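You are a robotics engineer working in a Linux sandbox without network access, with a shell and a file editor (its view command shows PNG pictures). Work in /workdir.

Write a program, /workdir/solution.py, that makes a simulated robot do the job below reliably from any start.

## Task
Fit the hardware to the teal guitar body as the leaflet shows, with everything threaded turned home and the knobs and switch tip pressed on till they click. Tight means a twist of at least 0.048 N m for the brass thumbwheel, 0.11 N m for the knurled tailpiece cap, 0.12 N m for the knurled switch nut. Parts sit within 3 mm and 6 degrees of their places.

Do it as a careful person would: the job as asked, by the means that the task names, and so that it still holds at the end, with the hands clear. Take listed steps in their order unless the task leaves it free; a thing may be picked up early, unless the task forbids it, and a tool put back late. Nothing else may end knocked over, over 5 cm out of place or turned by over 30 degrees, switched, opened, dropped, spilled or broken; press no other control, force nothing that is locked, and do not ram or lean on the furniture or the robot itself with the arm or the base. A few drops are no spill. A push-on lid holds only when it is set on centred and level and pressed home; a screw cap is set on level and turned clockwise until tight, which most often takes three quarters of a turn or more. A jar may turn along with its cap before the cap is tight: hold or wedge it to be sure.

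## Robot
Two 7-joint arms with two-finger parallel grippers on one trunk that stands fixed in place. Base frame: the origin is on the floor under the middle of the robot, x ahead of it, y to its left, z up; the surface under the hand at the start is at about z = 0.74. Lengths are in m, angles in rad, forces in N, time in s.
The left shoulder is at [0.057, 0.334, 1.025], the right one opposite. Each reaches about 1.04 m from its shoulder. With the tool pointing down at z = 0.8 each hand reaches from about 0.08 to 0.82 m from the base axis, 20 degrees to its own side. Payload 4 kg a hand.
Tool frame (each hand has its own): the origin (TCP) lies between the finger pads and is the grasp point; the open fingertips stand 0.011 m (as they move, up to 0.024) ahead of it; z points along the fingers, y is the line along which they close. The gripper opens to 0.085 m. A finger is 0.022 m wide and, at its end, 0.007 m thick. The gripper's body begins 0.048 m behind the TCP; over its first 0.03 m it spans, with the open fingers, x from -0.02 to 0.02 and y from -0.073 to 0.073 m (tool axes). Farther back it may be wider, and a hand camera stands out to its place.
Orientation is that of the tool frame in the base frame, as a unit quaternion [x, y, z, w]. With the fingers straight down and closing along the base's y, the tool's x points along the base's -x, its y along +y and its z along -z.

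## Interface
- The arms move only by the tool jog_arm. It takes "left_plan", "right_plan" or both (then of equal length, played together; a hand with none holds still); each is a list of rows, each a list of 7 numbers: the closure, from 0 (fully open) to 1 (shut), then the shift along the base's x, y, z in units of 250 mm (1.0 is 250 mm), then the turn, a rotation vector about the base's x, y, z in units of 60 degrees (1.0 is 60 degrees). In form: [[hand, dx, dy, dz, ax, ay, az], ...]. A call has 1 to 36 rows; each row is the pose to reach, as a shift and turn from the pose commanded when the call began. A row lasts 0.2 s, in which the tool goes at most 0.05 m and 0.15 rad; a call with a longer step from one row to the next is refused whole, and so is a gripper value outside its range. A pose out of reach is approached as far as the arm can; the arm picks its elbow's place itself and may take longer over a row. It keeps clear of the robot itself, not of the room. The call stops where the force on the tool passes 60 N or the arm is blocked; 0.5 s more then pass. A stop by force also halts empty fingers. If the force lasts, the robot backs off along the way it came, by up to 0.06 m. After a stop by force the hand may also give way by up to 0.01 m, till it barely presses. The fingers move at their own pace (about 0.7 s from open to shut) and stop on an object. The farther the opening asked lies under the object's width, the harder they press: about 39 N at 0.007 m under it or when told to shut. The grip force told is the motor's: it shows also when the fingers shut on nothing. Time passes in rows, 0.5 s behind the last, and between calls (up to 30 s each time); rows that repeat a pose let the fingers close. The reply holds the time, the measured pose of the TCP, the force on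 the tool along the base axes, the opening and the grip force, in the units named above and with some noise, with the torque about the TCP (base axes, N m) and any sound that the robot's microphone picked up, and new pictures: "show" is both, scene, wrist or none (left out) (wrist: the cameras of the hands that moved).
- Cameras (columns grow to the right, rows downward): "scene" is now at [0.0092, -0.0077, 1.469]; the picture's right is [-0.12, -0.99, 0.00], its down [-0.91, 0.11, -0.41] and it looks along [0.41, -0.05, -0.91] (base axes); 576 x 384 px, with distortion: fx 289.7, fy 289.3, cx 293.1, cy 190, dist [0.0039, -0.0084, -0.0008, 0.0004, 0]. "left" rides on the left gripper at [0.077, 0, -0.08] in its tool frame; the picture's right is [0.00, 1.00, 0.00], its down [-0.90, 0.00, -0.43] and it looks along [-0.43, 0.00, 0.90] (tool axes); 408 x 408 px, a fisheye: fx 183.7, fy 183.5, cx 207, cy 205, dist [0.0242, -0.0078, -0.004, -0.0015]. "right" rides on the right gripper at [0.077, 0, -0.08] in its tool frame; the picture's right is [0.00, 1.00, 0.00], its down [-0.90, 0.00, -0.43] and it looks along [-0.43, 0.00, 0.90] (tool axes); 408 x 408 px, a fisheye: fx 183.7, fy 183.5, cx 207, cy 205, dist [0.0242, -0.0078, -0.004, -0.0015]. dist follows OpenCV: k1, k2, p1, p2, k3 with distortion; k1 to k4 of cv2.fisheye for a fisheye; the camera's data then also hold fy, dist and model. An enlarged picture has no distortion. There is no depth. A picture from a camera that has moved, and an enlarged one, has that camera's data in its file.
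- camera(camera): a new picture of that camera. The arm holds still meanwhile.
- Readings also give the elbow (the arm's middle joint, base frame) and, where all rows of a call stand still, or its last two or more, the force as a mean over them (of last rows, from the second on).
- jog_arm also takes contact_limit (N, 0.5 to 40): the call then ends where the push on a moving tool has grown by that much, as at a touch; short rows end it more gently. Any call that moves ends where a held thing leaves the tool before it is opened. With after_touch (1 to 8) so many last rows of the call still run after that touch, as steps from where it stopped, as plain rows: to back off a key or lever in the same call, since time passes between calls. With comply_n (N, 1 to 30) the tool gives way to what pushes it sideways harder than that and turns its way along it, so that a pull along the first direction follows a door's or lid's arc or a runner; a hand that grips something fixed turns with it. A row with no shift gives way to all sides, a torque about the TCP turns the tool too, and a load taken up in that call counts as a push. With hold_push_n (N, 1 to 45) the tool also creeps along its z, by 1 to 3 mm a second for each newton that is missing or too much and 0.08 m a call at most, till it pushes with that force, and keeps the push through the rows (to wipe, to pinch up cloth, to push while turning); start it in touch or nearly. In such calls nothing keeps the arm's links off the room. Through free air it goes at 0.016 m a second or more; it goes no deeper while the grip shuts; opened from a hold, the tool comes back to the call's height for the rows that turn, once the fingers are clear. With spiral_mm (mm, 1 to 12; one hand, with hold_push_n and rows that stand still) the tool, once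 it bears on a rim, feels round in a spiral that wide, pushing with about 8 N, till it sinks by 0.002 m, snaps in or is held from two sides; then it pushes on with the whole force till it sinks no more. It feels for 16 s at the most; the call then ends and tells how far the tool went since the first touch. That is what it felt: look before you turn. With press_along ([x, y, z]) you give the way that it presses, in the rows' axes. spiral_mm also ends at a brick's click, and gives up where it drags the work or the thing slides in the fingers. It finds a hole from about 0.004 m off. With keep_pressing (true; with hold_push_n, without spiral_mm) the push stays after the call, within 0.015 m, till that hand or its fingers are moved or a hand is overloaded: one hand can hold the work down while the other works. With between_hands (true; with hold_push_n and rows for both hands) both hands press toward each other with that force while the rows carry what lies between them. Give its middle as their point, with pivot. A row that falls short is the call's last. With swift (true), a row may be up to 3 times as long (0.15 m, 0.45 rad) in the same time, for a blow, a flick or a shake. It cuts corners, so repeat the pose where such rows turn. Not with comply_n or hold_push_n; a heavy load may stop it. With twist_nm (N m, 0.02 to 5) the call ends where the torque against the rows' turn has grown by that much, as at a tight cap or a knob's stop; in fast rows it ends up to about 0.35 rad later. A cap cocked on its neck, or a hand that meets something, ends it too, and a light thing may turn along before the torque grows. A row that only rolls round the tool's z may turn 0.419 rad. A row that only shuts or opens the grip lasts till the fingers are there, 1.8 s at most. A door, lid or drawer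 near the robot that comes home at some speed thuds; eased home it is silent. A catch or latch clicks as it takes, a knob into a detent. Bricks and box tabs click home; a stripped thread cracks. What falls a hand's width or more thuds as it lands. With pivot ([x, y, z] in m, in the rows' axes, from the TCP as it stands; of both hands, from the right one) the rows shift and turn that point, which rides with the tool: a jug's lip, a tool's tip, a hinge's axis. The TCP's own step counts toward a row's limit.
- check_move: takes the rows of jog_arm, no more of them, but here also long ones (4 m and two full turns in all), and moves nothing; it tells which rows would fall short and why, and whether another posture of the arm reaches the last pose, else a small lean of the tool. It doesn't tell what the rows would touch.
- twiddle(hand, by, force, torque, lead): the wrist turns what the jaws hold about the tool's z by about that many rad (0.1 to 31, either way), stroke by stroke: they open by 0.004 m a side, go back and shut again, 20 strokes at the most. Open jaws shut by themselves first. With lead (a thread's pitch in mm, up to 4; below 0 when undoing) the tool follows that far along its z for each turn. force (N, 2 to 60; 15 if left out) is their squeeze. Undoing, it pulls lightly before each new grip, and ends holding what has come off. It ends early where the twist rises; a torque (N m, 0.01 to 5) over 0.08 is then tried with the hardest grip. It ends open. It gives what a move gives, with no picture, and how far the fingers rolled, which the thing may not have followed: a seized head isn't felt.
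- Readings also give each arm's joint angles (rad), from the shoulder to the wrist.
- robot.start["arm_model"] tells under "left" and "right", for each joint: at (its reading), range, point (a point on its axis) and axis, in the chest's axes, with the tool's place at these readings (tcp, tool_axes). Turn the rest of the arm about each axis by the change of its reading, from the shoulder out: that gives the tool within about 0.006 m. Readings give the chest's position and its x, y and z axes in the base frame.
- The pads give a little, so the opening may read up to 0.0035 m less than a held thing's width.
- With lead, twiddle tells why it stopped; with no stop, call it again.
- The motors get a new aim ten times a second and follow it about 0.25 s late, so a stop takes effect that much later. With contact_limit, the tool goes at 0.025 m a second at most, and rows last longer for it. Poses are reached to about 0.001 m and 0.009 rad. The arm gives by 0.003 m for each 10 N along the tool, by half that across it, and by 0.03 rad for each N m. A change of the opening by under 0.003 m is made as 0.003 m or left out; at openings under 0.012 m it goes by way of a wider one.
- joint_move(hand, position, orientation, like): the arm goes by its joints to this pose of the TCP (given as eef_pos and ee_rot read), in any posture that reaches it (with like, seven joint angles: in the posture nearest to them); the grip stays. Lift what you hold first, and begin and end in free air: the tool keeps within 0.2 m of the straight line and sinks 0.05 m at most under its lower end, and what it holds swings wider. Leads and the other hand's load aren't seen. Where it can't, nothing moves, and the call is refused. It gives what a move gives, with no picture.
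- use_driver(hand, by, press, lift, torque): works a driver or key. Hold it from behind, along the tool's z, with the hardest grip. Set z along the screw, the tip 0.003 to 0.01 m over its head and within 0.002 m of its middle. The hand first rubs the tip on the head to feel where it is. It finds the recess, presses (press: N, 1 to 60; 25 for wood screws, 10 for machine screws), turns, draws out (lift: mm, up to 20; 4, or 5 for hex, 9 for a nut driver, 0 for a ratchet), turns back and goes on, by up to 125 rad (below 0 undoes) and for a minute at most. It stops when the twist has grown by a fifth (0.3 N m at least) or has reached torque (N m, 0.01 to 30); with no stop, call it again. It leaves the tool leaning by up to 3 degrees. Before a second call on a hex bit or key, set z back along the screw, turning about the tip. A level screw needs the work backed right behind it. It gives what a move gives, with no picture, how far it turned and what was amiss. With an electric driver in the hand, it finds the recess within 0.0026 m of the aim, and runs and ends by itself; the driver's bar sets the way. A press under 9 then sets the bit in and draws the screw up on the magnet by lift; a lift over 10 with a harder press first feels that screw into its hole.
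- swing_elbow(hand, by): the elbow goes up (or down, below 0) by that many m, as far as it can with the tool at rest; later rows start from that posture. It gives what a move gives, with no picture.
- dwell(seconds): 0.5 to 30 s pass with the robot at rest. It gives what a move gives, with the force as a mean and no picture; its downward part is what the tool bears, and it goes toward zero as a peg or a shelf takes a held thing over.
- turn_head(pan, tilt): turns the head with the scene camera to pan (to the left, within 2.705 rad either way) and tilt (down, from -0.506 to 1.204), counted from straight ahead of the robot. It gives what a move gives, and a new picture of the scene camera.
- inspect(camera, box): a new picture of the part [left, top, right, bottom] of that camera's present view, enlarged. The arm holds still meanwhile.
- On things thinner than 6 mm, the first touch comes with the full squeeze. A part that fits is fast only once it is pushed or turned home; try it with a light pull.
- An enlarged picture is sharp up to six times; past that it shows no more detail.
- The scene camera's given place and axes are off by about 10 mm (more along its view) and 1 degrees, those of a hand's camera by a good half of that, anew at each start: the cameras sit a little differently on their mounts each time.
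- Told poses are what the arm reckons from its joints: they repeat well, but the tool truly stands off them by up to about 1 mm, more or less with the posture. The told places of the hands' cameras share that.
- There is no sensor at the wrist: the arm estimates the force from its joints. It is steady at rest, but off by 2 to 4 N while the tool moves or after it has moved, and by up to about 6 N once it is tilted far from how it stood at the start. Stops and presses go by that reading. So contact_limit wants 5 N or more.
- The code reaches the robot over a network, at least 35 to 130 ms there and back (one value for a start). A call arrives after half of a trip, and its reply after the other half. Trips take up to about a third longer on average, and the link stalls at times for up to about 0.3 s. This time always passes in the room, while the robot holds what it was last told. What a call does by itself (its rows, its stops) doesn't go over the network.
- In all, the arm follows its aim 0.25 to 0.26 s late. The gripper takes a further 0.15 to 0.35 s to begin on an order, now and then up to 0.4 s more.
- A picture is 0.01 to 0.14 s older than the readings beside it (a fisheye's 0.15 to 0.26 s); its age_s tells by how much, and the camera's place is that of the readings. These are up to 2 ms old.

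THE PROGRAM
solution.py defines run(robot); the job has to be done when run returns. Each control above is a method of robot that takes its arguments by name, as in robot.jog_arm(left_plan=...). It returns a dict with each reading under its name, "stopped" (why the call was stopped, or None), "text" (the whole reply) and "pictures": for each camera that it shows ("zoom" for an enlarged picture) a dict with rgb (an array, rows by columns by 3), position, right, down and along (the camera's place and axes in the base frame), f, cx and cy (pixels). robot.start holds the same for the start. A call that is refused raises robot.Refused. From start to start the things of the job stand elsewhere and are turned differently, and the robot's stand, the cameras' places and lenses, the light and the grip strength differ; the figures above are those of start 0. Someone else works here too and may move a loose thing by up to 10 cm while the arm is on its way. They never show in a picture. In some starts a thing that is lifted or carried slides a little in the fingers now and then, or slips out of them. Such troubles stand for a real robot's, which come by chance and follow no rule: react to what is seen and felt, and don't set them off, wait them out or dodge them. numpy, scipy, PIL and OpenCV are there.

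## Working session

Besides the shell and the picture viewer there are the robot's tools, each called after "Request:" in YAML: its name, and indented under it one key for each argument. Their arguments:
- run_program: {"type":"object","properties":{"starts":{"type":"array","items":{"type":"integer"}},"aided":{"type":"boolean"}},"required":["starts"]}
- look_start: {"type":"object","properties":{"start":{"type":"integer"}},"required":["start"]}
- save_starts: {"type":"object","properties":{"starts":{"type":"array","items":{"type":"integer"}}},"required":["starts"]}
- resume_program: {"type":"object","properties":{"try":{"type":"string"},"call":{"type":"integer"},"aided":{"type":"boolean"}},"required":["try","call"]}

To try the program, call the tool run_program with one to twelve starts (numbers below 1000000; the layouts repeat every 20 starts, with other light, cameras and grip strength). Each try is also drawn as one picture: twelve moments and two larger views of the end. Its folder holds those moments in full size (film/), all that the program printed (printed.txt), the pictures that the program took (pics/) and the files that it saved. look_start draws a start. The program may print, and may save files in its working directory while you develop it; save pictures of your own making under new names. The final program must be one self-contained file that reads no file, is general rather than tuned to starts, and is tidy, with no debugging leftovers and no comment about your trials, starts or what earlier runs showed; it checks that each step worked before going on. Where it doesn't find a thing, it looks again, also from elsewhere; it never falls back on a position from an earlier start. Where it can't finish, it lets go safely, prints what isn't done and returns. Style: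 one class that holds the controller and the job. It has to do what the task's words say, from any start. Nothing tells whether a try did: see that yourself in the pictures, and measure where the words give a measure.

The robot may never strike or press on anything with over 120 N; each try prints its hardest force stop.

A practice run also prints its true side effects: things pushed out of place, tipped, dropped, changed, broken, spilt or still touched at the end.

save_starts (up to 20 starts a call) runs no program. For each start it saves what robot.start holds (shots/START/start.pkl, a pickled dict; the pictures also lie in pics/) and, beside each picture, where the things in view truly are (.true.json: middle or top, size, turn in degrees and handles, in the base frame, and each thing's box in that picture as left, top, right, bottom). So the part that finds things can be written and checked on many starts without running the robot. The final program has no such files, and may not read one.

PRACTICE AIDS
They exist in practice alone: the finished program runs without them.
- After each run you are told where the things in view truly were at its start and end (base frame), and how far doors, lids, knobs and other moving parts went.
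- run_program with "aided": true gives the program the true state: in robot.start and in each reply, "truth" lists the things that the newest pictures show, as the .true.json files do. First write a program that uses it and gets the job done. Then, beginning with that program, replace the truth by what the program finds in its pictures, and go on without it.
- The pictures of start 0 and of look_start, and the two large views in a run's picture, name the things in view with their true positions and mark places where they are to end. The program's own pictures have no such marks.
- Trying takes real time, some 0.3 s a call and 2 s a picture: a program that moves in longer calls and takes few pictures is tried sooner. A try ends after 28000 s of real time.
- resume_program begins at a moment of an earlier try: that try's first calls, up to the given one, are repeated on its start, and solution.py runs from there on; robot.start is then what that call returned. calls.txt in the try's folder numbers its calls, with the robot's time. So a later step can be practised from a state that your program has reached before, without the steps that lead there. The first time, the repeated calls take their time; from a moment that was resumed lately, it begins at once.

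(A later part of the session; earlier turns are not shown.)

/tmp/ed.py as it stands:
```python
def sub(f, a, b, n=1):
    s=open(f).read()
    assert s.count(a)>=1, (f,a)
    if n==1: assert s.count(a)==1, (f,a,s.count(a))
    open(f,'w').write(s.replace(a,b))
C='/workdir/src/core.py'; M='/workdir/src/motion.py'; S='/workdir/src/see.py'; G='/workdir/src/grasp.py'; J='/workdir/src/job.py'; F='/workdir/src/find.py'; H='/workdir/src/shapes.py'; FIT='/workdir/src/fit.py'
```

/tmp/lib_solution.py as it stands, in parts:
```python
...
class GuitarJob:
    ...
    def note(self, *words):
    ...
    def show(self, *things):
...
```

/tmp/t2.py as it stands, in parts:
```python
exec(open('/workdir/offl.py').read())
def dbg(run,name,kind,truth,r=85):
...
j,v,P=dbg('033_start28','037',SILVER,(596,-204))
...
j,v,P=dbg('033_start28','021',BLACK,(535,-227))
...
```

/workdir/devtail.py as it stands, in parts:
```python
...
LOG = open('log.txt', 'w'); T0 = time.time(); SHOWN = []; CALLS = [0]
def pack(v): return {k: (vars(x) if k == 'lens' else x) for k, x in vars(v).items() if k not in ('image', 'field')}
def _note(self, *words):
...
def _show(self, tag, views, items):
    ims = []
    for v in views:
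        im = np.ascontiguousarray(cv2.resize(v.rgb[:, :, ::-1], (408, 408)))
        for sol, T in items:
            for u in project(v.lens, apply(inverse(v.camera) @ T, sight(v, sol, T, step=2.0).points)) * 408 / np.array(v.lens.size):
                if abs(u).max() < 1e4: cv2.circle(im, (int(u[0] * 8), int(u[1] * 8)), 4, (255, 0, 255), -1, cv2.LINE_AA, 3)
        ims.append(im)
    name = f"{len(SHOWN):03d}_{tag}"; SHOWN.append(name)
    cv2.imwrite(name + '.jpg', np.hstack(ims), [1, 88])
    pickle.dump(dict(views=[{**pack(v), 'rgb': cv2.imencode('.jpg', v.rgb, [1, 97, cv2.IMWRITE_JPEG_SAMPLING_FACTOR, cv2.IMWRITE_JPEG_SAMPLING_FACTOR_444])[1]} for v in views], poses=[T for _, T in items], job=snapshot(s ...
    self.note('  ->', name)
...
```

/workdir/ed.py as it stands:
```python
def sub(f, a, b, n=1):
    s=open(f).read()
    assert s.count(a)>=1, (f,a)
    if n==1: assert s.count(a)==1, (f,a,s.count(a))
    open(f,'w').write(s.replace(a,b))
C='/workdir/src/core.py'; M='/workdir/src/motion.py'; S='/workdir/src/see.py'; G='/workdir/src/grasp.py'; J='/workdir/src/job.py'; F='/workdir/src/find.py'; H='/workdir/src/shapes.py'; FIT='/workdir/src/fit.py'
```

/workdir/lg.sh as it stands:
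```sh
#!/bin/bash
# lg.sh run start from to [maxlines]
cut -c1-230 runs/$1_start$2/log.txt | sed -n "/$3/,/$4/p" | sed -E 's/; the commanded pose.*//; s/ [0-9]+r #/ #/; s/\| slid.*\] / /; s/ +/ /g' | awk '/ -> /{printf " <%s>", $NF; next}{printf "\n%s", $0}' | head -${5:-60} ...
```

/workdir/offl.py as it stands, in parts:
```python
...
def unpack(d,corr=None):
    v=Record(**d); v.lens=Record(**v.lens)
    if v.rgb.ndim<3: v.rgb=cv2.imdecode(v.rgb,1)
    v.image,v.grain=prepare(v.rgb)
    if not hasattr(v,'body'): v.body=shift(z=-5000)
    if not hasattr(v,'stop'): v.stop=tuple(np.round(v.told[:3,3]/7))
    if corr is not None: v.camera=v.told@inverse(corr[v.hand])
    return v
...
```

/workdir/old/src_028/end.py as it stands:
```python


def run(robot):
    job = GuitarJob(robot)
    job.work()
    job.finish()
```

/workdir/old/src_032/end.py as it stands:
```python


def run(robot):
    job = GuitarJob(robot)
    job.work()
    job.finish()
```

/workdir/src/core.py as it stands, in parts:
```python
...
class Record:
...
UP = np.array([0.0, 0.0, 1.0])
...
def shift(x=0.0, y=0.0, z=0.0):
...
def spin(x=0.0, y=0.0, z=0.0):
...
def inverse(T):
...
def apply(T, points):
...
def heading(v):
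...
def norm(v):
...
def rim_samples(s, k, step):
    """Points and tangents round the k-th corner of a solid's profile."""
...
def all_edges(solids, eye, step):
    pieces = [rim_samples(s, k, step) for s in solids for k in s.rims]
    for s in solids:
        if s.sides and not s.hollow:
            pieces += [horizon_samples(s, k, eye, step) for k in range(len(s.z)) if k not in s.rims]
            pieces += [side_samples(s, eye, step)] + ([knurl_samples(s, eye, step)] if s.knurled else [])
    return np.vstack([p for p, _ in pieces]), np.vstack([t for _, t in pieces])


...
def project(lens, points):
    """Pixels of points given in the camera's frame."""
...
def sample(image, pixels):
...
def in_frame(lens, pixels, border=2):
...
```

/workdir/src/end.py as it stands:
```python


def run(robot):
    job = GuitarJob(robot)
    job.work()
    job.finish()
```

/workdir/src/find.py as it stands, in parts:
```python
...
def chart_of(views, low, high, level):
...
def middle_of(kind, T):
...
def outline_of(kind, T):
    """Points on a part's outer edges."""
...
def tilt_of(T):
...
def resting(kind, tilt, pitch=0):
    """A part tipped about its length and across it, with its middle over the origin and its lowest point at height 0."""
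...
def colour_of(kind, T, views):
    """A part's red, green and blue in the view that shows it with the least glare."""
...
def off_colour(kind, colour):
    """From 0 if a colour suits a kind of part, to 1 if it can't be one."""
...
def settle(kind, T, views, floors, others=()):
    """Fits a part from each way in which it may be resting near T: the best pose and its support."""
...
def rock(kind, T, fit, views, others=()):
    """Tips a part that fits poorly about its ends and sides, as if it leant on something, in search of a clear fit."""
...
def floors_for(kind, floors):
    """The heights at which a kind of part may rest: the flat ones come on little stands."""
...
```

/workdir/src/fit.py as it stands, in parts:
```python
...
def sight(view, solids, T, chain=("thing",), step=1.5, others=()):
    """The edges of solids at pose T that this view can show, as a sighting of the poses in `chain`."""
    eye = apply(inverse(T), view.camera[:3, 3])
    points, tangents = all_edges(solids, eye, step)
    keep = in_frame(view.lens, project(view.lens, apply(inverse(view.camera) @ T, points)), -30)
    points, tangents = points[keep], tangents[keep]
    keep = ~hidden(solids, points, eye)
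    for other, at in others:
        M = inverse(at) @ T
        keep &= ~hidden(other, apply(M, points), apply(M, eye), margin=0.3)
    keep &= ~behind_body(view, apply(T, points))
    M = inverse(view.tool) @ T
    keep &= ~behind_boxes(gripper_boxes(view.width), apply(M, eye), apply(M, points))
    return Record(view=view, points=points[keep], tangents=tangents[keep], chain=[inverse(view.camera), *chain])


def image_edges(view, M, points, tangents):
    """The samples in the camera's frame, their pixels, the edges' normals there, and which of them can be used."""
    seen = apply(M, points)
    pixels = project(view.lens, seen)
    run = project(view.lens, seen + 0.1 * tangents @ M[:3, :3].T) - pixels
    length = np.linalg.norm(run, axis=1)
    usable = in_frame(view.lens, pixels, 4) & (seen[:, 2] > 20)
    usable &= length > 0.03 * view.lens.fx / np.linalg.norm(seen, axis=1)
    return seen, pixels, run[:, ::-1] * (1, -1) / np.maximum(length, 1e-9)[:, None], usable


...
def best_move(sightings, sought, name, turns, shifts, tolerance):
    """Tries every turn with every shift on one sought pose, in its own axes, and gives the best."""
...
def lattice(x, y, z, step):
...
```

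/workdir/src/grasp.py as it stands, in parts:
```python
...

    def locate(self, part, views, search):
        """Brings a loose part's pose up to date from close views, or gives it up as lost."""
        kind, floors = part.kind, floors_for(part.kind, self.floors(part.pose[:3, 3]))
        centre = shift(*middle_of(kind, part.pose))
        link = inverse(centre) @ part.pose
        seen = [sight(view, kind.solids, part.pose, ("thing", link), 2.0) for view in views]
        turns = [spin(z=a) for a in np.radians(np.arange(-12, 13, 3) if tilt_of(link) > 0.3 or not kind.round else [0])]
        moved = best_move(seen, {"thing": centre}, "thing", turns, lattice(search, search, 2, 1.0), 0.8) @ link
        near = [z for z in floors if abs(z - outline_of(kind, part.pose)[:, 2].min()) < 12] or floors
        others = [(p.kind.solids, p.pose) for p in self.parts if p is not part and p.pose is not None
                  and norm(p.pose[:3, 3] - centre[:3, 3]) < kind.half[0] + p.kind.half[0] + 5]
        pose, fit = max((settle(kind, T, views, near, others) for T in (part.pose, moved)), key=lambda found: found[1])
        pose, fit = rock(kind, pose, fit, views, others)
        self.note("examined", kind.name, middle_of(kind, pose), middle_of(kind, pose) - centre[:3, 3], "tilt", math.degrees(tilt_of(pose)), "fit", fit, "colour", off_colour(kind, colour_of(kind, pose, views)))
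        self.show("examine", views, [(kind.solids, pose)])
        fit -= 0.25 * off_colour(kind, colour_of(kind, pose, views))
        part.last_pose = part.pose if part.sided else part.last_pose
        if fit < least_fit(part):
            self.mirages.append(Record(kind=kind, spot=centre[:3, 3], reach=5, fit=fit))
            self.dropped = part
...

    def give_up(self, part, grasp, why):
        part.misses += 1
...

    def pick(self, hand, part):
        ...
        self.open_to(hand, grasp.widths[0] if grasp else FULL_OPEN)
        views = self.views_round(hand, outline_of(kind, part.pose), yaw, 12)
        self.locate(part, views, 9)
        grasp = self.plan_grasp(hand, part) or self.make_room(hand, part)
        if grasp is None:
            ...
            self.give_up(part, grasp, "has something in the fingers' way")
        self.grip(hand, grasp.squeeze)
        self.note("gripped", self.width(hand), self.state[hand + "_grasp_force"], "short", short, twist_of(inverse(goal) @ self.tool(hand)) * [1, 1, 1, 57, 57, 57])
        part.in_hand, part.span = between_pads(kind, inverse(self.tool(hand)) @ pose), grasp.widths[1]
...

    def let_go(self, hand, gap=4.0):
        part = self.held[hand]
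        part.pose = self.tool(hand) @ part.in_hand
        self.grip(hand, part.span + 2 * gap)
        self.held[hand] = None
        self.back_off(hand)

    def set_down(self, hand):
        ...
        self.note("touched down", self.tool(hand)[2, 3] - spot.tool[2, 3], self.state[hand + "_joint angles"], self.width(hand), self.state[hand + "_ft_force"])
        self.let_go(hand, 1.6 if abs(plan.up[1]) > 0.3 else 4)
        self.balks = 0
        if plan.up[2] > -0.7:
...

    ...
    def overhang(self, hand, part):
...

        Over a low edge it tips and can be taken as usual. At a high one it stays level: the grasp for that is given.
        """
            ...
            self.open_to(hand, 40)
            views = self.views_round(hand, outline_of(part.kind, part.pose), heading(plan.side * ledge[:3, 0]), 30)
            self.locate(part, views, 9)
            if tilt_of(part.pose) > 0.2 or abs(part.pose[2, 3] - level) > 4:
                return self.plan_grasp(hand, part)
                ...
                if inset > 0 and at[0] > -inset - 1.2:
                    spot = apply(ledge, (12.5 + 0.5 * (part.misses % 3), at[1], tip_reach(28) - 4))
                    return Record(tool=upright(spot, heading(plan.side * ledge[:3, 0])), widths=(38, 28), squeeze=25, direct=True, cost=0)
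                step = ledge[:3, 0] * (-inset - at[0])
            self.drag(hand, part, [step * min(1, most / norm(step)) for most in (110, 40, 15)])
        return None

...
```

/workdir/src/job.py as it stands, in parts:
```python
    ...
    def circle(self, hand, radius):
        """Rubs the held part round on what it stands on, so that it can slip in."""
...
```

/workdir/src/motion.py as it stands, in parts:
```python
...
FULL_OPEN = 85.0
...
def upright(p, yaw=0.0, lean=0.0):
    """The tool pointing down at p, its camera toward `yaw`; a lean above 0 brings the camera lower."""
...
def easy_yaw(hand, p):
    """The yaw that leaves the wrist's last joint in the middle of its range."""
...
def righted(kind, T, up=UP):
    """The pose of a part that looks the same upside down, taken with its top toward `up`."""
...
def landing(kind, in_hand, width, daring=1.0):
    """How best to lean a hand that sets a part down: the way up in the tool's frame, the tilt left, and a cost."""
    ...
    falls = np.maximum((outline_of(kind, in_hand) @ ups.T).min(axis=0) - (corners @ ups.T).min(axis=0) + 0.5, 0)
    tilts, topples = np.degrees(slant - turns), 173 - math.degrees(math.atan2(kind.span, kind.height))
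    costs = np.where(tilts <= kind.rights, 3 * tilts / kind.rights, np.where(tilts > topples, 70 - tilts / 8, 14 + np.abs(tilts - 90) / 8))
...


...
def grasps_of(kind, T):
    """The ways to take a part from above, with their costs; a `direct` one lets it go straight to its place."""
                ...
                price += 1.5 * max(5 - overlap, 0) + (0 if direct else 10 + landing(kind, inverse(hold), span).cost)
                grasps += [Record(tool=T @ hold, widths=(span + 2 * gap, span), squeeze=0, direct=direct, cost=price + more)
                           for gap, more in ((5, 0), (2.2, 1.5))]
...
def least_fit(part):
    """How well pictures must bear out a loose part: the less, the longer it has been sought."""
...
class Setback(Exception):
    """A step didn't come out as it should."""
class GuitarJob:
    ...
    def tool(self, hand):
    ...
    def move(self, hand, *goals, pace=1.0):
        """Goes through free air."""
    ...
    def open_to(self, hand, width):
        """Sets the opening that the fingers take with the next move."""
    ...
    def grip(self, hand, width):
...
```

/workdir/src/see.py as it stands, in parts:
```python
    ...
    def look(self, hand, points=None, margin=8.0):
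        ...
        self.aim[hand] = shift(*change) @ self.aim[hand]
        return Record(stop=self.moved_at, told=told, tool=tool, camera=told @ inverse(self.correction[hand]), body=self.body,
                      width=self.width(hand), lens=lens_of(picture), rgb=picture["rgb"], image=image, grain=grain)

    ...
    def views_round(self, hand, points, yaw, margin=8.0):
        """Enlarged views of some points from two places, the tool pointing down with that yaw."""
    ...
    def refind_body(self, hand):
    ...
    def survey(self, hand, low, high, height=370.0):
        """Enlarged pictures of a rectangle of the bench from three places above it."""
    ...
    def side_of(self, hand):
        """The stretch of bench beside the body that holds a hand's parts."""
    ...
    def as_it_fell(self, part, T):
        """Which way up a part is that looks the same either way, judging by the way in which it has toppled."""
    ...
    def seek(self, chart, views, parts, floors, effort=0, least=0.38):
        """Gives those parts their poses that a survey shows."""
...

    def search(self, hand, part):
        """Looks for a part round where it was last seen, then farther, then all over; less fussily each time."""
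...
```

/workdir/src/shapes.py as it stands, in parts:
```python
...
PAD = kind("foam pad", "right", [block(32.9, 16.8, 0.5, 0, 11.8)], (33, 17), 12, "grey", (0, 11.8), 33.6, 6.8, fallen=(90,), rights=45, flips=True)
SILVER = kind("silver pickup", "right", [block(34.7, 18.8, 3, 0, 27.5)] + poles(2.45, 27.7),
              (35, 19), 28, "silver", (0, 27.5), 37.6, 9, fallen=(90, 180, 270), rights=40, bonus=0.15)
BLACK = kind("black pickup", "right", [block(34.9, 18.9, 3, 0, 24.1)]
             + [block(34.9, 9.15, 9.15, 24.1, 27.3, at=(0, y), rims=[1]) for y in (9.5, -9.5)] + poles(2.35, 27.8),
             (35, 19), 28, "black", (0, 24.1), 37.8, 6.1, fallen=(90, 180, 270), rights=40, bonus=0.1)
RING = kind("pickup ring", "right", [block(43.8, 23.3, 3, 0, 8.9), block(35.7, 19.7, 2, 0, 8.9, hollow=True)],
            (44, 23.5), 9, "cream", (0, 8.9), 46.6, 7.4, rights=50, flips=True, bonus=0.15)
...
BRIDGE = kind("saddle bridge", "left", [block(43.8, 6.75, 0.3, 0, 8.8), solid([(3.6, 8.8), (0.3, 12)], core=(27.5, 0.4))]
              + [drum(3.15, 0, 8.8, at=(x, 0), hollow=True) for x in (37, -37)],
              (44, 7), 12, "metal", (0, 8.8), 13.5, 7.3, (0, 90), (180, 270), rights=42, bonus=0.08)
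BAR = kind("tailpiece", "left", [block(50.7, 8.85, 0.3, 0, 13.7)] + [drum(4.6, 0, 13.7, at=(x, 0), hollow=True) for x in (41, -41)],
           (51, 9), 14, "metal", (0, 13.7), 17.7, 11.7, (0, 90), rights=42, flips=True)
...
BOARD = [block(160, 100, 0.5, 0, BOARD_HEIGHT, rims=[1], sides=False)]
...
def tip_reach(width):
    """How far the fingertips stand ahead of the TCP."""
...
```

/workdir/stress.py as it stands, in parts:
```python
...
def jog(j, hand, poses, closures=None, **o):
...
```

```bash
cd /workdir; f(){ echo "--- $1 $2"; ./lg.sh 033 $1 "===== .* $2\$" "RESULT $2 " 200 | grep -E "SETBACK|INJECT|found|setting|gripped|nudged|hover|examined" | sed -E 's/ colour 0.00//; s/yaw, tip [^]]*\]//; s/short.*//; s/^\[[0-9]+s #[0-9]+\] //; s/(tailpiece cap|switch tip|black knob|amber knob|thumbwheel|pickup ring) //; s/\] \[[^]]*\] tilt/] tilt/; s/hover \[[^]]*\]/hover/; s/depth [0-9.]+//' | cut -c1-110 | paste -sd'|' | sed 's/|SETBACK\([^|]*\)|/ !!\1\n/g'; }; f 29 11; f 28 19; f 22 11; f 21 19; f 29 18; f 30 10; f 25 11
```

```text
--- 29 11
examined [379.41 368.93 747.3 ] tilt 90.00 fit 0.86 <097_examine>|hover fit 0.92  cost 19.76 (25.7, 15.7) False  <098_hover>|gripped 16.00 31.70 |setting down lean 68.18 tilt 33.76 fall 0.00  [530.06 476.23 769.26] cost 1.74|INJECT row 1 of 10 at [-86.63 266.89 -11.73] !! injected drop 
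found [389.36 356.08 746.24] tilt 0.00 fit 0.68 effort 1 <099_search>|examined [389.02 355.69 746.42] tilt 0.00 fit 0.86 <101_examine>|hover fit 0.93  cost 2.68 (25.7, 15.7) True  <102_hover> !! the lies the other way round 
examined [389.07 355.87 746.71] tilt 180.00 fit 0.80 <103_examine>|hover fit 0.68  cost 29.13 (25.7, 15.7) False  <104_hover>|gripped 15.20 31.40 |setting down lean 48.13 tilt 96.05 fall 0.00  [574.8 478.44 772.71] cost 4.89|examined [572.03 461.65 756.22] tilt 90.00 fit 0.79 <105_examine>|hover fit 0.88  cost 15.06 (25.7, 15.7) False  <106_hover>|gripped 16.00 31.80 |setting down lean 64.17 tilt 26.02 fall 0.00  [550.06 474.02 770.01] cost 1.65 !! the slipped out of the fingers  <107_search> <108_search> <109_search> <110_search> <111_search>
body refound [508.85 132.15 783.08 0. -0. 0.02] 0.71 <112_body> !! the wasn't found 
found [554.03 479.69 754.64] tilt 90.00 fit 0.63 effort 1 <113_search>|examined [553.98 479.09 755.65] tilt 90.00 fit 0.80 <114_examine>|hover fit 0.94  cost 15.00 (25.7, 15.7) False  <115_hover>|gripped 16.00 32.40 |setting down lean 68.18 tilt 21.94 fall 0.00  [530.06 474.89 769.96] cost 3.00|examined [530.29 463.56 754.41] tilt 0.00 fit 0.81 <117_examine>|hover fit 0.91  cost 0.01 (25.7, 15.7) True  <118_hover>|gripped 15.20 31.70 
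--- 28 19
examined [ 425.9 -378.38 754.81] tilt 0.00 fit 0.86 <181_examine>|hover fit 0.81  cost 0.86 (20, 10) True  <182_hover>|gripped 10.00 39.10  !! the didn't go on 
setting down lean 1.66 tilt 0.00 fall 0.00  [ 561.06 -359.5 777.32] cost 0.15|examined [ 557.35 -360.5 748.29] tilt 0.00 fit 0.43 <186_examine> !! the isn't where it was expected  <187_search>
found [ 560.89 -359.07 751.38] tilt 84.10 fit 0.66 effort 1 <188_search>|examined [ 560.97 -358.94 751.35] tilt 90.00 fit 0.81 <189_examine>|hover fit 0.82  cost 27.70 (20, 10) False  <190_hover>|gripped 9.20 39.20 |setting down lean 0.00 tilt 90.16 fall 0.10  [ 560.62 -359.62 773.46] cost 0.17|examined [ 559.55 -359.85 751.35] tilt 90.00 fit 0.82 <191_examine>|hover fit 0.85  cost 27.70 (20, 10) False  <192_hover>|gripped 9.20 38.40 |setting down lean 0.00 tilt 89.81 fall 0.00  [ 560.37 -359.69 774.11] cost 0.17|examined [ 559.88 -359.15 751.81] tilt 90.00 fit 0.82 <193_examine>|hover fit 0.82  cost 26.42 (20, 10) False  <194_hover>|gripped 9.70 38.20 |setting down lean 68.18 tilt 9.86 fall 3.31  [ 525.28 -324.6 769.38] cost 5.37|examined [ 538.11 -337.67 755.19] tilt 0.00 fit 0.78 <196_examine>|hover fit 0.87  cost 0.01 (20, 10) True  <197_hover>|gripped 10.00 38.80 
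--- 22 11
examined [495.31 224.11 746.15] tilt 90.00 fit 0.78 <092_examine>|nudged [-1.7, 7.4, 1.0] 22|body refound [519.24 -26.32 783.31 0. 0. 0. ] 0.65 <093_body> !! there was no room for the fingers at the 
examined [495.25 224.16 746.4 ] tilt 90.00 fit 0.76 <094_examine>|hover fit 0.90  cost 19.35 (25.7, 15.7) False  <095_hover>|gripped 16.00 30.30 |setting down lean 68.18 tilt 21.94 fall 0.00  [568.42 323.63 770.39] cost 1.99|INJECT row 2 of 10 at [ -9.61 268.69 1.4 ] !! injected drop 
found [498.88 221.93 746.66] tilt 4.45 fit 0.71 effort 1 <096_search>|examined [498.23 222.14 745.92] tilt 0.00 fit 0.90 <098_examine>|hover fit 0.96  cost 3.11 (25.7, 15.7) True  <099_hover> !! the lies the other way round 
examined [499.03 222.2 746.12] tilt 180.00 fit 0.84 <100_examine>|hover fit 0.96  cost 30.72 (25.7, 15.7) False  <101_hover>|gripped 15.20 30.70 |setting down lean 64.17 tilt 115.71 fall 0.00  [571.84 352.03 769.11] cost 4.59|examined [565.32 333.77 754.6 ] tilt 90.00 fit 0.80 <102_examine>|hover fit 0.88  cost 15.43 (25.7, 15.7) False  <103_hover>|gripped 16.00 31.60 |setting down lean 68.18 tilt 21.74 fall 0.00  [568.02 322.13 769.65] cost 2.01|examined [565.89 311.93 754.29] tilt 0.00 fit 0.81 <105_examine>|hover fit 0.84  cost 0.02 (25.7, 15.7) True  <106_hover>|gripped 15.20 30.60 
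--- 21 19
examined [ 405.84 -284.79 756.44] tilt 0.00 fit 0.83 <157_examine>|hover fit 0.79  cost 1.29 (20, 10) True  <158_hover>|gripped 9.60 32.60 |INJECT row 4 of 19 at [ -75.81 -310.25 -14.6 ] !! injected drop  <159_search> <160_search> <161_search> <162_search> <163_search>
body refound [467.04 147.49 783.3 0. -0. 0.02] 0.72 <164_body> !! the wasn't found 
found [ 396.07 -179. 751.35] tilt 90.00 fit 0.59 effort 1 <165_search>|examined [ 396.16 -178.46 751.9 ] tilt 90.00 fit 0.90 <166_examine>|hover fit 0.83  cost 27.40 (20, 10) False  <167_hover> !! the lies the other way round 
examined [ 396.1 -178.59 752.07] tilt 90.00 fit 0.80 <168_examine>|hover fit 0.89  cost 25.39 (20, 10) False  <169_hover>|gripped 9.20 32.70 |setting down lean 68.18 tilt 9.78 fall 2.86  [ 455.33 -204.77 769.26] cost 3.13|examined [ 442.37 -191.14 756.22] tilt 0.00 fit 0.87 <171_examine>|hover fit 0.73  cost 0.04 (20, 10) True  <172_hover>|gripped 9.20 33.10 
--- 29 18
examined [443.22 507.7 755.59] tilt 0.00 fit 0.95 <169_examine>|hover fit 0.91  cost 0.04 (33.5, 23.5) True  <170_hover>|gripped 23.70 31.90 |INJECT row 17 of 19 at [-90. -8.7 33.3] !! injected drop 
SETBACK the isn't in its place  <173_search> <174_search> <175_search> <176_search> <177_search>|body refound [508.25 133.23 783.19 0. -0. 0.02] 0.71 <178_body> !! the wasn't found 
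SETBACK the isn't in its place |found [406.2 144.42 796.09] tilt 134.28 fit 0.77 effort 2 <181_search>|examined [406.02 144.3 796.25] tilt 134.76 fit 0.78 <182_examine>|hover fit 0.49  cost 27.88 (33.5, 23.5) False  <183_hover>|gripped 22.70 31.70 |setting down lean 68.18 tilt 33.96 fall 5.17  [550.06 481.77 769.11] cost 1.55|examined [550.36 470.95 756.13] tilt 0.00 fit 0.94 <185_examine>|hover fit 0.92  cost 0.01 (33.5, 23.5) True  <186_hover>|gripped 23.70 32.10 
--- 30 10
examined [476.35 416.85 753.94] tilt 0.00 fit 0.86 <084_examine>|hover fit 0.92  cost 0.03 (25.7, 15.7) True  <085_hover>|gripped 16.10 28.00 |INJECT row 3 of 11 at [ 38.28 241.98 19.96] !! injected drop 
found [490.79 375.64 753.8 ] tilt 0.00 fit 0.80 effort 1 <086_search>|examined [490.55 375.33 754.72] tilt 0.00 fit 0.80 <088_examine>|hover fit 0.92  cost 0.14 (25.7, 15.7) True  <089_hover> !! the lies the other way round 
examined [490.63 375.46 754.18] tilt 180.00 fit 0.79 <090_examine>|hover fit 0.82  cost 29.10 (25.7, 15.7) False  <091_hover>|gripped 15.20 27.40 |setting down lean 48.13 tilt 108.04 fall 0.00  [554.48 466.88 772.97] cost 4.22|examined [557.27 453.64 755.04] tilt 90.00 fit 0.76 <092_examine>|hover fit 0.90  cost 14.90 (25.7, 15.7) False  <093_hover>|gripped 16.10 27.60 |setting down lean 68.18 tilt 21.91 fall 0.00  [559.11 463.65 769.27] cost 2.43|examined [559.57 454.03 754.03] tilt 0.00 fit 0.86 <095_examine>|hover fit 0.91  cost 0.02 (25.7, 15.7) True  <096_hover>|gripped 15.20 28.10 
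--- 25 11
examined [568.3 263.59 754.28] tilt 0.00 fit 0.82 <109_examine>|hover fit 0.91  cost 0.03 (25.7, 15.7) True  <110_hover>|gripped 15.60 38.30 |INJECT row 2 of 9 at [-10.23 216.26 21.33] !! injected drop 
found [571.64 215.24 746.16] tilt 90.00 fit 0.79 effort 1 <111_search>|examined [571.69 214.79 746.28] tilt 90.00 fit 0.74 <112_examine>|nudged [-1.4, 8.3, -0.1] 18|body refound [568.6 -21.86 782.08 0. 0. 0.03] 0.71 <113_body> !! there was no room for the fingers at the 
examined [571.74 214.62 748.03] tilt 90.00 fit 0.84 <114_examine>|hover fit 0.88  cost 26.53 (25.7, 15.7) False  <115_hover> !! the lies the other way round 
examined [571.58 214.83 746.65] tilt 90.00 fit 0.90 <116_examine>|hover fit 0.95  cost 20.95 (25.7, 15.7) False  <117_hover>|gripped 16.00 37.60 |setting down lean 44.12 tilt 33.89 fall 0.22  [580.51 325.32 773.06] cost 1.14|examined [581.05 317.08 753.47] tilt 0.00 fit 0.84 <119_examine>|hover fit 0.90  cost 0.02 (25.7, 15.7) True  <120_hover>|gripped 16.00 37.90 
```

```bash
cd /workdir; cp -r src old/src_033; cat > /tmp/p3.py <<'EOF'
exec(open('/workdir/ed.py').read())
sub(C,'''    pieces = [rim_samples(s, k, step) for s in solids for k in s.rims]
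''','''    """Points and tangents on the edges of solids, without holes and marks that `eye` sees nearly edge on."""
    pieces = [rim_samples(s, k, step) for s in solids for k in s.rims
              if (s.sides and not s.hollow) or abs(eye[2] - s.z[k]) > 0.33 * norm(eye[:2] - s.at)]
    pieces.append(np.zeros((2, 0, 3)))
''')
sub(FIT,'''    keep = in_frame(view.lens, project(view.lens, apply(inverse(view.camera) @ T, points)), -30)
''','''    pixels = project(view.lens, apply(inverse(view.camera) @ T, points))
    keep = in_frame(view.lens, pixels, -30)
    if view.known is not None and keep.any():
        keep &= sample(view.known, pixels)[:, 0] < 128
''')
sub(FIT,'''def image_edges(view, M, points, tangents):''','''def mark_known(view, things):
    """Notes where the edges of known things run in a view, so that they won't be taken for those of another."""
    known = np.zeros((*view.image.shape[:2], 3), np.uint8)
    for solids, T in things:
        seen = apply(inverse(view.camera) @ T, sight(view, solids, T, step=1.0).points)
        for pixel, depth in zip(project(view.lens, seen), seen[:, 2]):
            cv2.circle(known, np.int32(pixel + 0.5).tolist(), int(1.3 * view.lens.fx / max(depth, 50) + 0.5), (255,), -1)
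    view.known = known


def image_edges(view, M, points, tangents):''')
sub(S,'''body=self.body,
                      width=self.width(hand),''','''body=self.body,
                      known=None, width=self.width(hand),''')
s=open(S).read(); a=s.index('    def search(self')
s=s[:a]+'''    def rule_out_known(self, views, part):
        things = [(BOARD, T) for T in self.boards.values()]
        things += [(other.kind.solids, other.pose) for other in self.parts if other.pose is not None and other is not part]
        for view in views:
            mark_known(view, things)

    def recognise(self, part, views):
        """Brings a loose part's pose up to date from close views. Tells whether they show it."""
        kind, floors = part.kind, floors_for(part.kind, self.floors(part.pose[:3, 3]))
        self.rule_out_known(views, part)
        centre = shift(*middle_of(kind, part.pose))
        link = inverse(centre) @ part.pose
        seen = [sight(view, kind.solids, part.pose, ("thing", link), 2.0) for view in views]
        turns = [spin(z=a) for a in np.radians(np.arange(-12, 13, 3) if tilt_of(link) > 0.3 or not kind.round else [0])]
        moved = best_move(seen, {"thing": centre}, "thing", turns, lattice(9, 9, 2, 1.0), 0.8) @ link
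        near = [z for z in floors if abs(z - outline_of(kind, part.pose)[:, 2].min()) < 12] or floors
        others = [(p.kind.solids, p.pose) for p in self.parts if p is not part and p.pose is not None
                  and norm(p.pose[:3, 3] - centre[:3, 3]) < kind.half[0] + p.kind.half[0] + 5]
        pose, fit = max((settle(kind, T, views, near, others) for T in (part.pose, moved)), key=lambda found: found[1])
        pose, fit = rock(kind, pose, fit, views, others)
        self.note("examined", kind.name, middle_of(kind, pose), middle_of(kind, pose) - centre[:3, 3], "tilt", math.degrees(tilt_of(pose)), "fit", fit, "colour", off_colour(kind, colour_of(kind, pose, views)))
        self.show("examine", views, [(kind.solids, pose)])
        part.fit = fit - 0.25 * off_colour(kind, colour_of(kind, pose, views))
        if part.fit < least_fit(part):
            self.mirages.append(Record(kind=kind, spot=centre[:3, 3], reach=5, fit=part.fit))
        part.pose = None if part.fit < least_fit(part) else self.as_it_fell(part, pose)
        return part.pose is not None

    def search(self, hand, part):
        """Looks for a part round where it was last seen, then farther, then all over; less fussily each time."""
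        centre, height, plain = self.body[:2, 3], 370 - 30 * (part.misses % 3), ((1, 0),)
        areas = [(*self.side_of(hand), height, plain), (centre + (-200, -20), centre + (230, 230), height, plain),
                 (centre + (-200, -230), centre + (230, 20), height, plain)]
        if part.last_pose is not None:
            spot = middle_of(part.kind, part.last_pose)[:2]
            areas = [(spot - r, spot + r, h, ((1, 0), (2, 0), (1, 0.15))) for r, h in ((85, 270), (170, 340))] + areas
        self.open_to(hand, FULL_OPEN)
        for low, high, height, passes in areas:
            views = self.survey(hand, low, high, height)
            self.rule_out_known(views, part)
            chart = chart_of(views, low - 15, high + 15, self.table + 14)
            for effort, slack in passes:
                self.seek(chart, views, [part], self.floors((low + high) / 2), effort, 1.4 * least_fit(part) - 0.24 - slack)
                if part.pose is not None:
                    self.show("search", views, [(part.kind.solids, part.pose)])
                    yaw = easy_yaw(hand, part.pose[:3, 3]) + 0.8 * math.sin(2 * len(self.mirages))
                    if self.recognise(part, self.views_round(hand, outline_of(part.kind, part.pose), yaw, 12)):
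                        return
            self.show("search", views, [])
        self.dropped = part
        part.misses += 1
        part.searches += 1
        self.mirages = [mirage for mirage in self.mirages if mirage.fit < least_fit(part) and part.searches < 4]
        self.refind_body(hand)
        raise Setback(f"the {part.kind.name} wasn't found")
'''
open(S,'w').write(s)
s=open(G).read(); a=s.index('    def locate(self'); b=s.index('    def give_up(self')
s=s[:a]+'''    def locate(self, hand, part, yaw, margin):
        """Looks closely at a loose part and gives the views, or gives it up as lost."""
        expected, views = part.pose, self.views_round(hand, outline_of(part.kind, part.pose), yaw, margin)
        part.last_pose = expected if part.sided else part.last_pose
        if not self.recognise(part, views):
            self.dropped, part.last_pose = part, expected
            part.misses += 1
            part.searches += 0.25
            raise Setback(f"the {part.kind.name} isn't where it was expected")
        return views

'''+s[b:]
open(G,'w').write(s)
sub(G,'''        views = self.views_round(hand, outline_of(kind, part.pose), yaw, 12)
        self.locate(part, views, 9)
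''','''        self.locate(hand, part, yaw, 12)
''')
sub(G,'''            views = self.views_round(hand, outline_of(part.kind, part.pose), heading(plan.side * ledge[:3, 0]), 30)
            self.locate(part, views, 9)
''','''            views = self.locate(hand, part, heading(plan.side * ledge[:3, 0]), 30)
''')
# washer pinch
sub(G,'''                    spot = apply(ledge, (12.5 + 0.5 * (part.misses % 3), at[1], tip_reach(28) - 4))
                    return Record(tool=upright(spot, heading(plan.side * ledge[:3, 0])), widths=(38, 28), squeeze=25, direct=True, cost=0)
''','''                    tool = upright(apply(ledge, (14.5, at[1], tip_reach(28) - 4)), heading(plan.side * ledge[:3, 0]))
                    return Record(tool=tool, sidle=-5 * ledge[:3, 0], widths=(38, 28), squeeze=25, direct=True, cost=0)
''')
sub(M,"widths=(span + 2 * gap, span), squeeze=0, direct=direct, cost=price + more)","sidle=None, widths=(span + 2 * gap, span), squeeze=0, direct=direct,\n                                  cost=price + more)")
sub(G,'''        self.grip(hand, grasp.squeeze)
''','''        if grasp.sidle is not None:
            self.jog(hand, [shift(*share * grasp.sidle) @ self.aim[hand] for share in (0.4, 0.7, 1)])
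            self.note("sidled", self.tool(hand)[:3, 3] - goal[:3, 3], self.state[hand + "_ft_force"])
        self.grip(hand, grasp.squeeze)
''')
sub(G,"At a high one it stays level: the grasp for that is given.","At a high one it stays level: the grasp for that is given,\n        in which the fingers go down beyond the edge and sidle up to it.")
# wipe
sub(M,"topples = np.degrees(slant - turns), 173 - math.degrees(math.atan2(kind.span, kind.height))","topples = np.degrees(slant - turns), 173 + 9 * (abs(way[1]) > 0.9) - math.degrees(math.atan2(kind.span, kind.height))")
sub(G,'''    def let_go(self, hand, gap=4.0):
        part = self.held[hand]
        part.pose = self.tool(hand) @ part.in_hand
        self.grip(hand, part.span + 2 * gap)
        self.held[hand] = None
''','''    def let_go(self, hand, gap=4.0, wipe=False):
        """Opens and draws back. A hand that leans sideways can `wipe` the part over with its upper finger."""
        part = self.held[hand]
        part.pose = self.tool(hand) @ part.in_hand
        self.grip(hand, part.span + 2 * gap)
        self.held[hand] = None
        if wipe:
            self.move(hand, shift(*-20 * self.aim[hand][:2, 2]) @ self.aim[hand], pace=0.08)
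''')
sub(G,'''        self.let_go(hand, 1.6 if abs(plan.up[1]) > 0.3 else 4)
''','''        sideways = abs(plan.up[1]) > 0.3
        self.let_go(hand, 1.6 if sideways else 4, sideways and plan.tilt > 105)
''')
sub('/workdir/offl.py',"    if not hasattr(v,'body')","    v.known=None\n    if not hasattr(v,'body')")
sub('/workdir/devtail.py',"if k not in ('image', 'field')","if k not in ('image', 'field', 'known')")
sub('/workdir/devtail.py',"    ims = []\n    for v in views:\n","    ims = []\n    for v in views:\n        v = Record(**{**vars(v), 'known': None})\n")
EOF
python3 /tmp/p3.py; python3 /tmp/t2.py; cat > /tmp/t3.py <<'EOF'
exec(open('/workdir/offl.py').read())
for k in (BRIDGE,SILVER,BLACK,BAR,PAD,RING):
  for tilt in (90,180):
    T=resting(k,tilt); g=sorted(grasps_of(k,T),key=lambda g:g.cost)
    seen=set()
    for x in g:
        if x.widths[1] in seen: continue
        seen.add(x.widths[1]); ih=inverse(x.tool)@T; L=landing(k,righted(k,ih,-UP) if k.flips else ih,x.widths[1])
        print(k.name,tilt,x.widths,round(x.cost,1),'up',L.up,'tilt',round(L.tilt),'fall',round(L.fall,1))
EOF
python3 /tmp/t3.py
```

```text
spot [ 583.09 -192.05] table 739.1822717067663
90 [ 603.   -207.    757.98] col [145.11 135.25 116.49] 0.0 fit 0.36 [ 602.63 -207.3   756.32] | settled 0.36 [ 602.42 -207.73  757.04] 90 True 0.0
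270 [ 590.   -215.    757.98] col [160.5  150.7  132.24] 0.0 fit 0.59 [ 589.53 -215.2   756.55] | settled 0.57 [ 589.71 -215.14  756.81] 90 True 0.0
270 [ 606.   -204.    757.98] col [157.79 149.   130.4 ] 0.0 fit 0.34 [ 606.05 -204.1   757.23] | settled 0.35 [ 606.29 -204.02  756.87] 90 True 0.0
spot [ 563.97 -212.16] table 739.1822717067663
90 [ 538.   -230.    758.08] col [34.44 32.81 31.08] 0.0 fit 0.59 [ 537.64 -231.05  757.75] | settled 0.58 [ 537.65 -231.13  757.56] 89 True 0.0
270 [ 535.   -228.    758.08] col [35.46 33.6  31.79] 0.0 fit 0.69 [ 535.04 -227.47  758.3 ] | settled 0.67 [ 534.96 -227.35  758.58] 90 True 0.0
saddle bridge 90 (21.7, 11.7) 17.9 up [ 0.    0.74 -0.67] tilt 42 fall 1.8
saddle bridge 180 (23.5, 13.5) 37.9 up [ 0.01  0.74 -0.67] tilt 132 fall 4.9
silver pickup 90 (37.7, 27.7) 14.1 up [ 0.   -0.81 -0.58] tilt 36 fall 0.0
silver pickup 90 (79.6, 69.6) 15.9 up [ 0.93  0.   -0.37] tilt 22 fall 0.0
silver pickup 180 (47.6, 37.6) 29.9 up [ 0.01  0.81 -0.58] tilt 126 fall 0.0
silver pickup 180 (79.6, 69.6) 30.2 up [ 0.9   0.   -0.44] tilt 92 fall 0.0
black pickup 90 (37.7, 27.7) 14.1 up [ 0.   -0.81 -0.58] tilt 36 fall 0.0
black pickup 90 (79.6, 69.6) 15.9 up [ 0.93  0.   -0.37] tilt 22 fall 0.0
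black pickup 180 (47.8, 37.8) 29.9 up [ 0.01  0.81 -0.58] tilt 126 fall 0.0
black pickup 180 (79.6, 69.6) 30.2 up [ 0.9   0.   -0.44] tilt 92 fall 0.0
tailpiece 90 (23.7, 13.7) 15.1 up [ 0.   -0.74 -0.67] tilt 42 fall 0.4
tailpiece 180 (27.7, 17.7) 34.7 up [ 0. -0. -1.] tilt 0 fall 0.0
foam pad 90 (21.7, 11.7) 13.8 up [ 0.   -0.81 -0.58] tilt 36 fall 0.0
foam pad 90 (75.6, 65.6) 15.9 up [ 0.  0. -1.] tilt 90 fall 0.0
foam pad 180 (75.6, 65.6) 30.2 up [-0.38  0.   -0.92] tilt 1 fall 0.0
foam pad 180 (43.6, 33.6) 57.5 up [ 0. -0. -1.] tilt 0 fall 0.0
pickup ring 90 (18.7, 8.7) 13.6 up [ 0.   -0.81 -0.58] tilt 36 fall 0.0
pickup ring 180 (56.6, 46.6) 57.5 up [ 0. -0. -1.] tilt 0 fall 0.0
```

```bash
cd /workdir && ls && wc -l src/*.py && cat build.sh && cat stress.py
```

```text
__pycache__
build.sh
cal2.py
cal3.py
calib.py
dev.py
devbase.py
devtail.py
ed.py
exp1.py
exp10.py
exp11.py
exp12.py
exp13.py
exp2.py
exp3.py
exp4.py
exp5.py
exp6.py
exp7.py
exp8.py
exp9.py
found
lg.sh
lib0.py
m_body.py
m_body2.py
m_body3.py
m_fing.py
m_outline.py
m_parts.py
m_posts.py
m_shapes2.py
mock0.py
mont.py
offl.py
old
par0.pkl
par1.pkl
par2.pkl
par3.pkl
pics
runs
seed.py
shots
solution.py
src
start0
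stats.py
stress.py
strips.py
t_col.py
t_crop.py
t_find.py
t_leaf.py
t_ortho.py
t_pol.py
truth.pkl
v.py
   245 src/core.py
     6 src/end.py
   310 src/find.py
   174 src/fit.py
   278 src/grasp.py
   335 src/job.py
   392 src/motion.py
   283 src/see.py
   178 src/shapes.py
  2201 total
#!/bin/bash
# build.sh [extra files appended after devtail]  |  build.sh final
cd /workdir
F="src/core.py src/shapes.py src/fit.py src/find.py src/motion.py src/see.py src/grasp.py src/job.py"
if [ "$1" = final ]; then cat $F src/end.py | grep -v -E '^\s*self\.(note|show|note_reply)\(' > solution.py; else cat $F devtail.py "${@:-src/end.py}" > solution.py; fi
python3 -m py_compile solution.py
SALT, NDROPS = 1, 9
ARMED = Record(on=False, row=None, late=False)
_carry, _jog, _insert2 = GuitarJob.carry, GuitarJob.jog, GuitarJob.insert
def _drop(j, hand, poses, k):
    part = j.held[hand]; ARMED.on = False
    j.note('INJECT', part.kind.name, 'row', k, 'of', len(poses), 'at', apply(inverse(j.body), middle_of(part.kind, poses[min(k + 1, len(poses) - 1)] @ part.in_hand)))
    poses = (list(poses) + [poses[-1]] * 3)[:min(k + 4, 36)]
    start = j.aim[hand]; wide = 1 - (part.span + 3) / FULL_OPEN
    rows = [[j.closure[hand] if i < k else wide, *((T[:3, 3] - start[:3, 3]) / 250), *(turn_of(T @ inverse(start)) * 3 / math.pi)] for i, T in enumerate(poses)]
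    j.act('jog_arm', **{hand + '_plan': rows}); j.closure[hand] = wide; j.aim[hand] = j.tool(hand)
    j.grip(hand, part.span + 4)
    raise Setback('injected drop')
def carry(j, hand, goal):
    ARMED.row = ARMED.on and not ARMED.late
    try: _carry(j, hand, goal)
    finally: ARMED.row = False
def jog(j, hand, poses, closures=None, **o):
    if ARMED.row and ARMED.on and len(poses) > 5:
        _drop(j, hand, poses, int(RNG.integers(0, min(len(poses) - 1, 32))))
    return _jog(j, hand, poses, closures, **o)
def insert(j, hand, seat, entry):
    if ARMED.on:
        _drop(j, hand, j.path(hand, [shift(z=seat.entry + 3 - entry.foot) @ entry.tool], 0.15), 0)
    return _insert2(j, hand, seat, entry)
GuitarJob.carry, GuitarJob.jog, GuitarJob.insert = carry, jog, insert
def run(robot):
    global RNG
    RNG = np.random.default_rng(int(abs(sum(robot.start['left_eef_pos']) + sum(robot.start['right_eef_pos'])) * 1e5) + SALT)
    j = GuitarJob(robot)
    for hand in HANDS:
        if not j.persist(hand, lambda: j.get_ready(hand), lambda: True, 3): return
    chosen = RNG.choice(20, NDROPS, replace=False); report = []
    import builtins; builtins_print = builtins.print
    globals()['print'] = lambda *a, **k: builtins_print(*a, **k) if 'file' in k else None
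    for i, seat in enumerate(j.seats):
        hand = seat.kind.hand; ARMED.on, ARMED.late = i in chosen, RNG.random() < 0.12
        j.note("=====", seat.kind.name, i); t = j.state['time']; n = [0]
        def step(): n[0] += 1; j.fit(hand, seat)
        ok = j.persist(hand, step, lambda: seat.done, 14)
        j.note('RESULT', i, seat.kind.name, 'drop' if i in chosen else 'plain', ok, 'attempts', n[0], 'secs', j.state['time'] - t)
        if not ok:
            report.append(i); j.persist(hand, lambda: j.recover(hand), lambda: True, 2)
            if time.time() - T0 > 5400: break
        if time.time() - T0 > 6600: break
    j.finish(); builtins_print('failed seats', report, 'reached', i)
```

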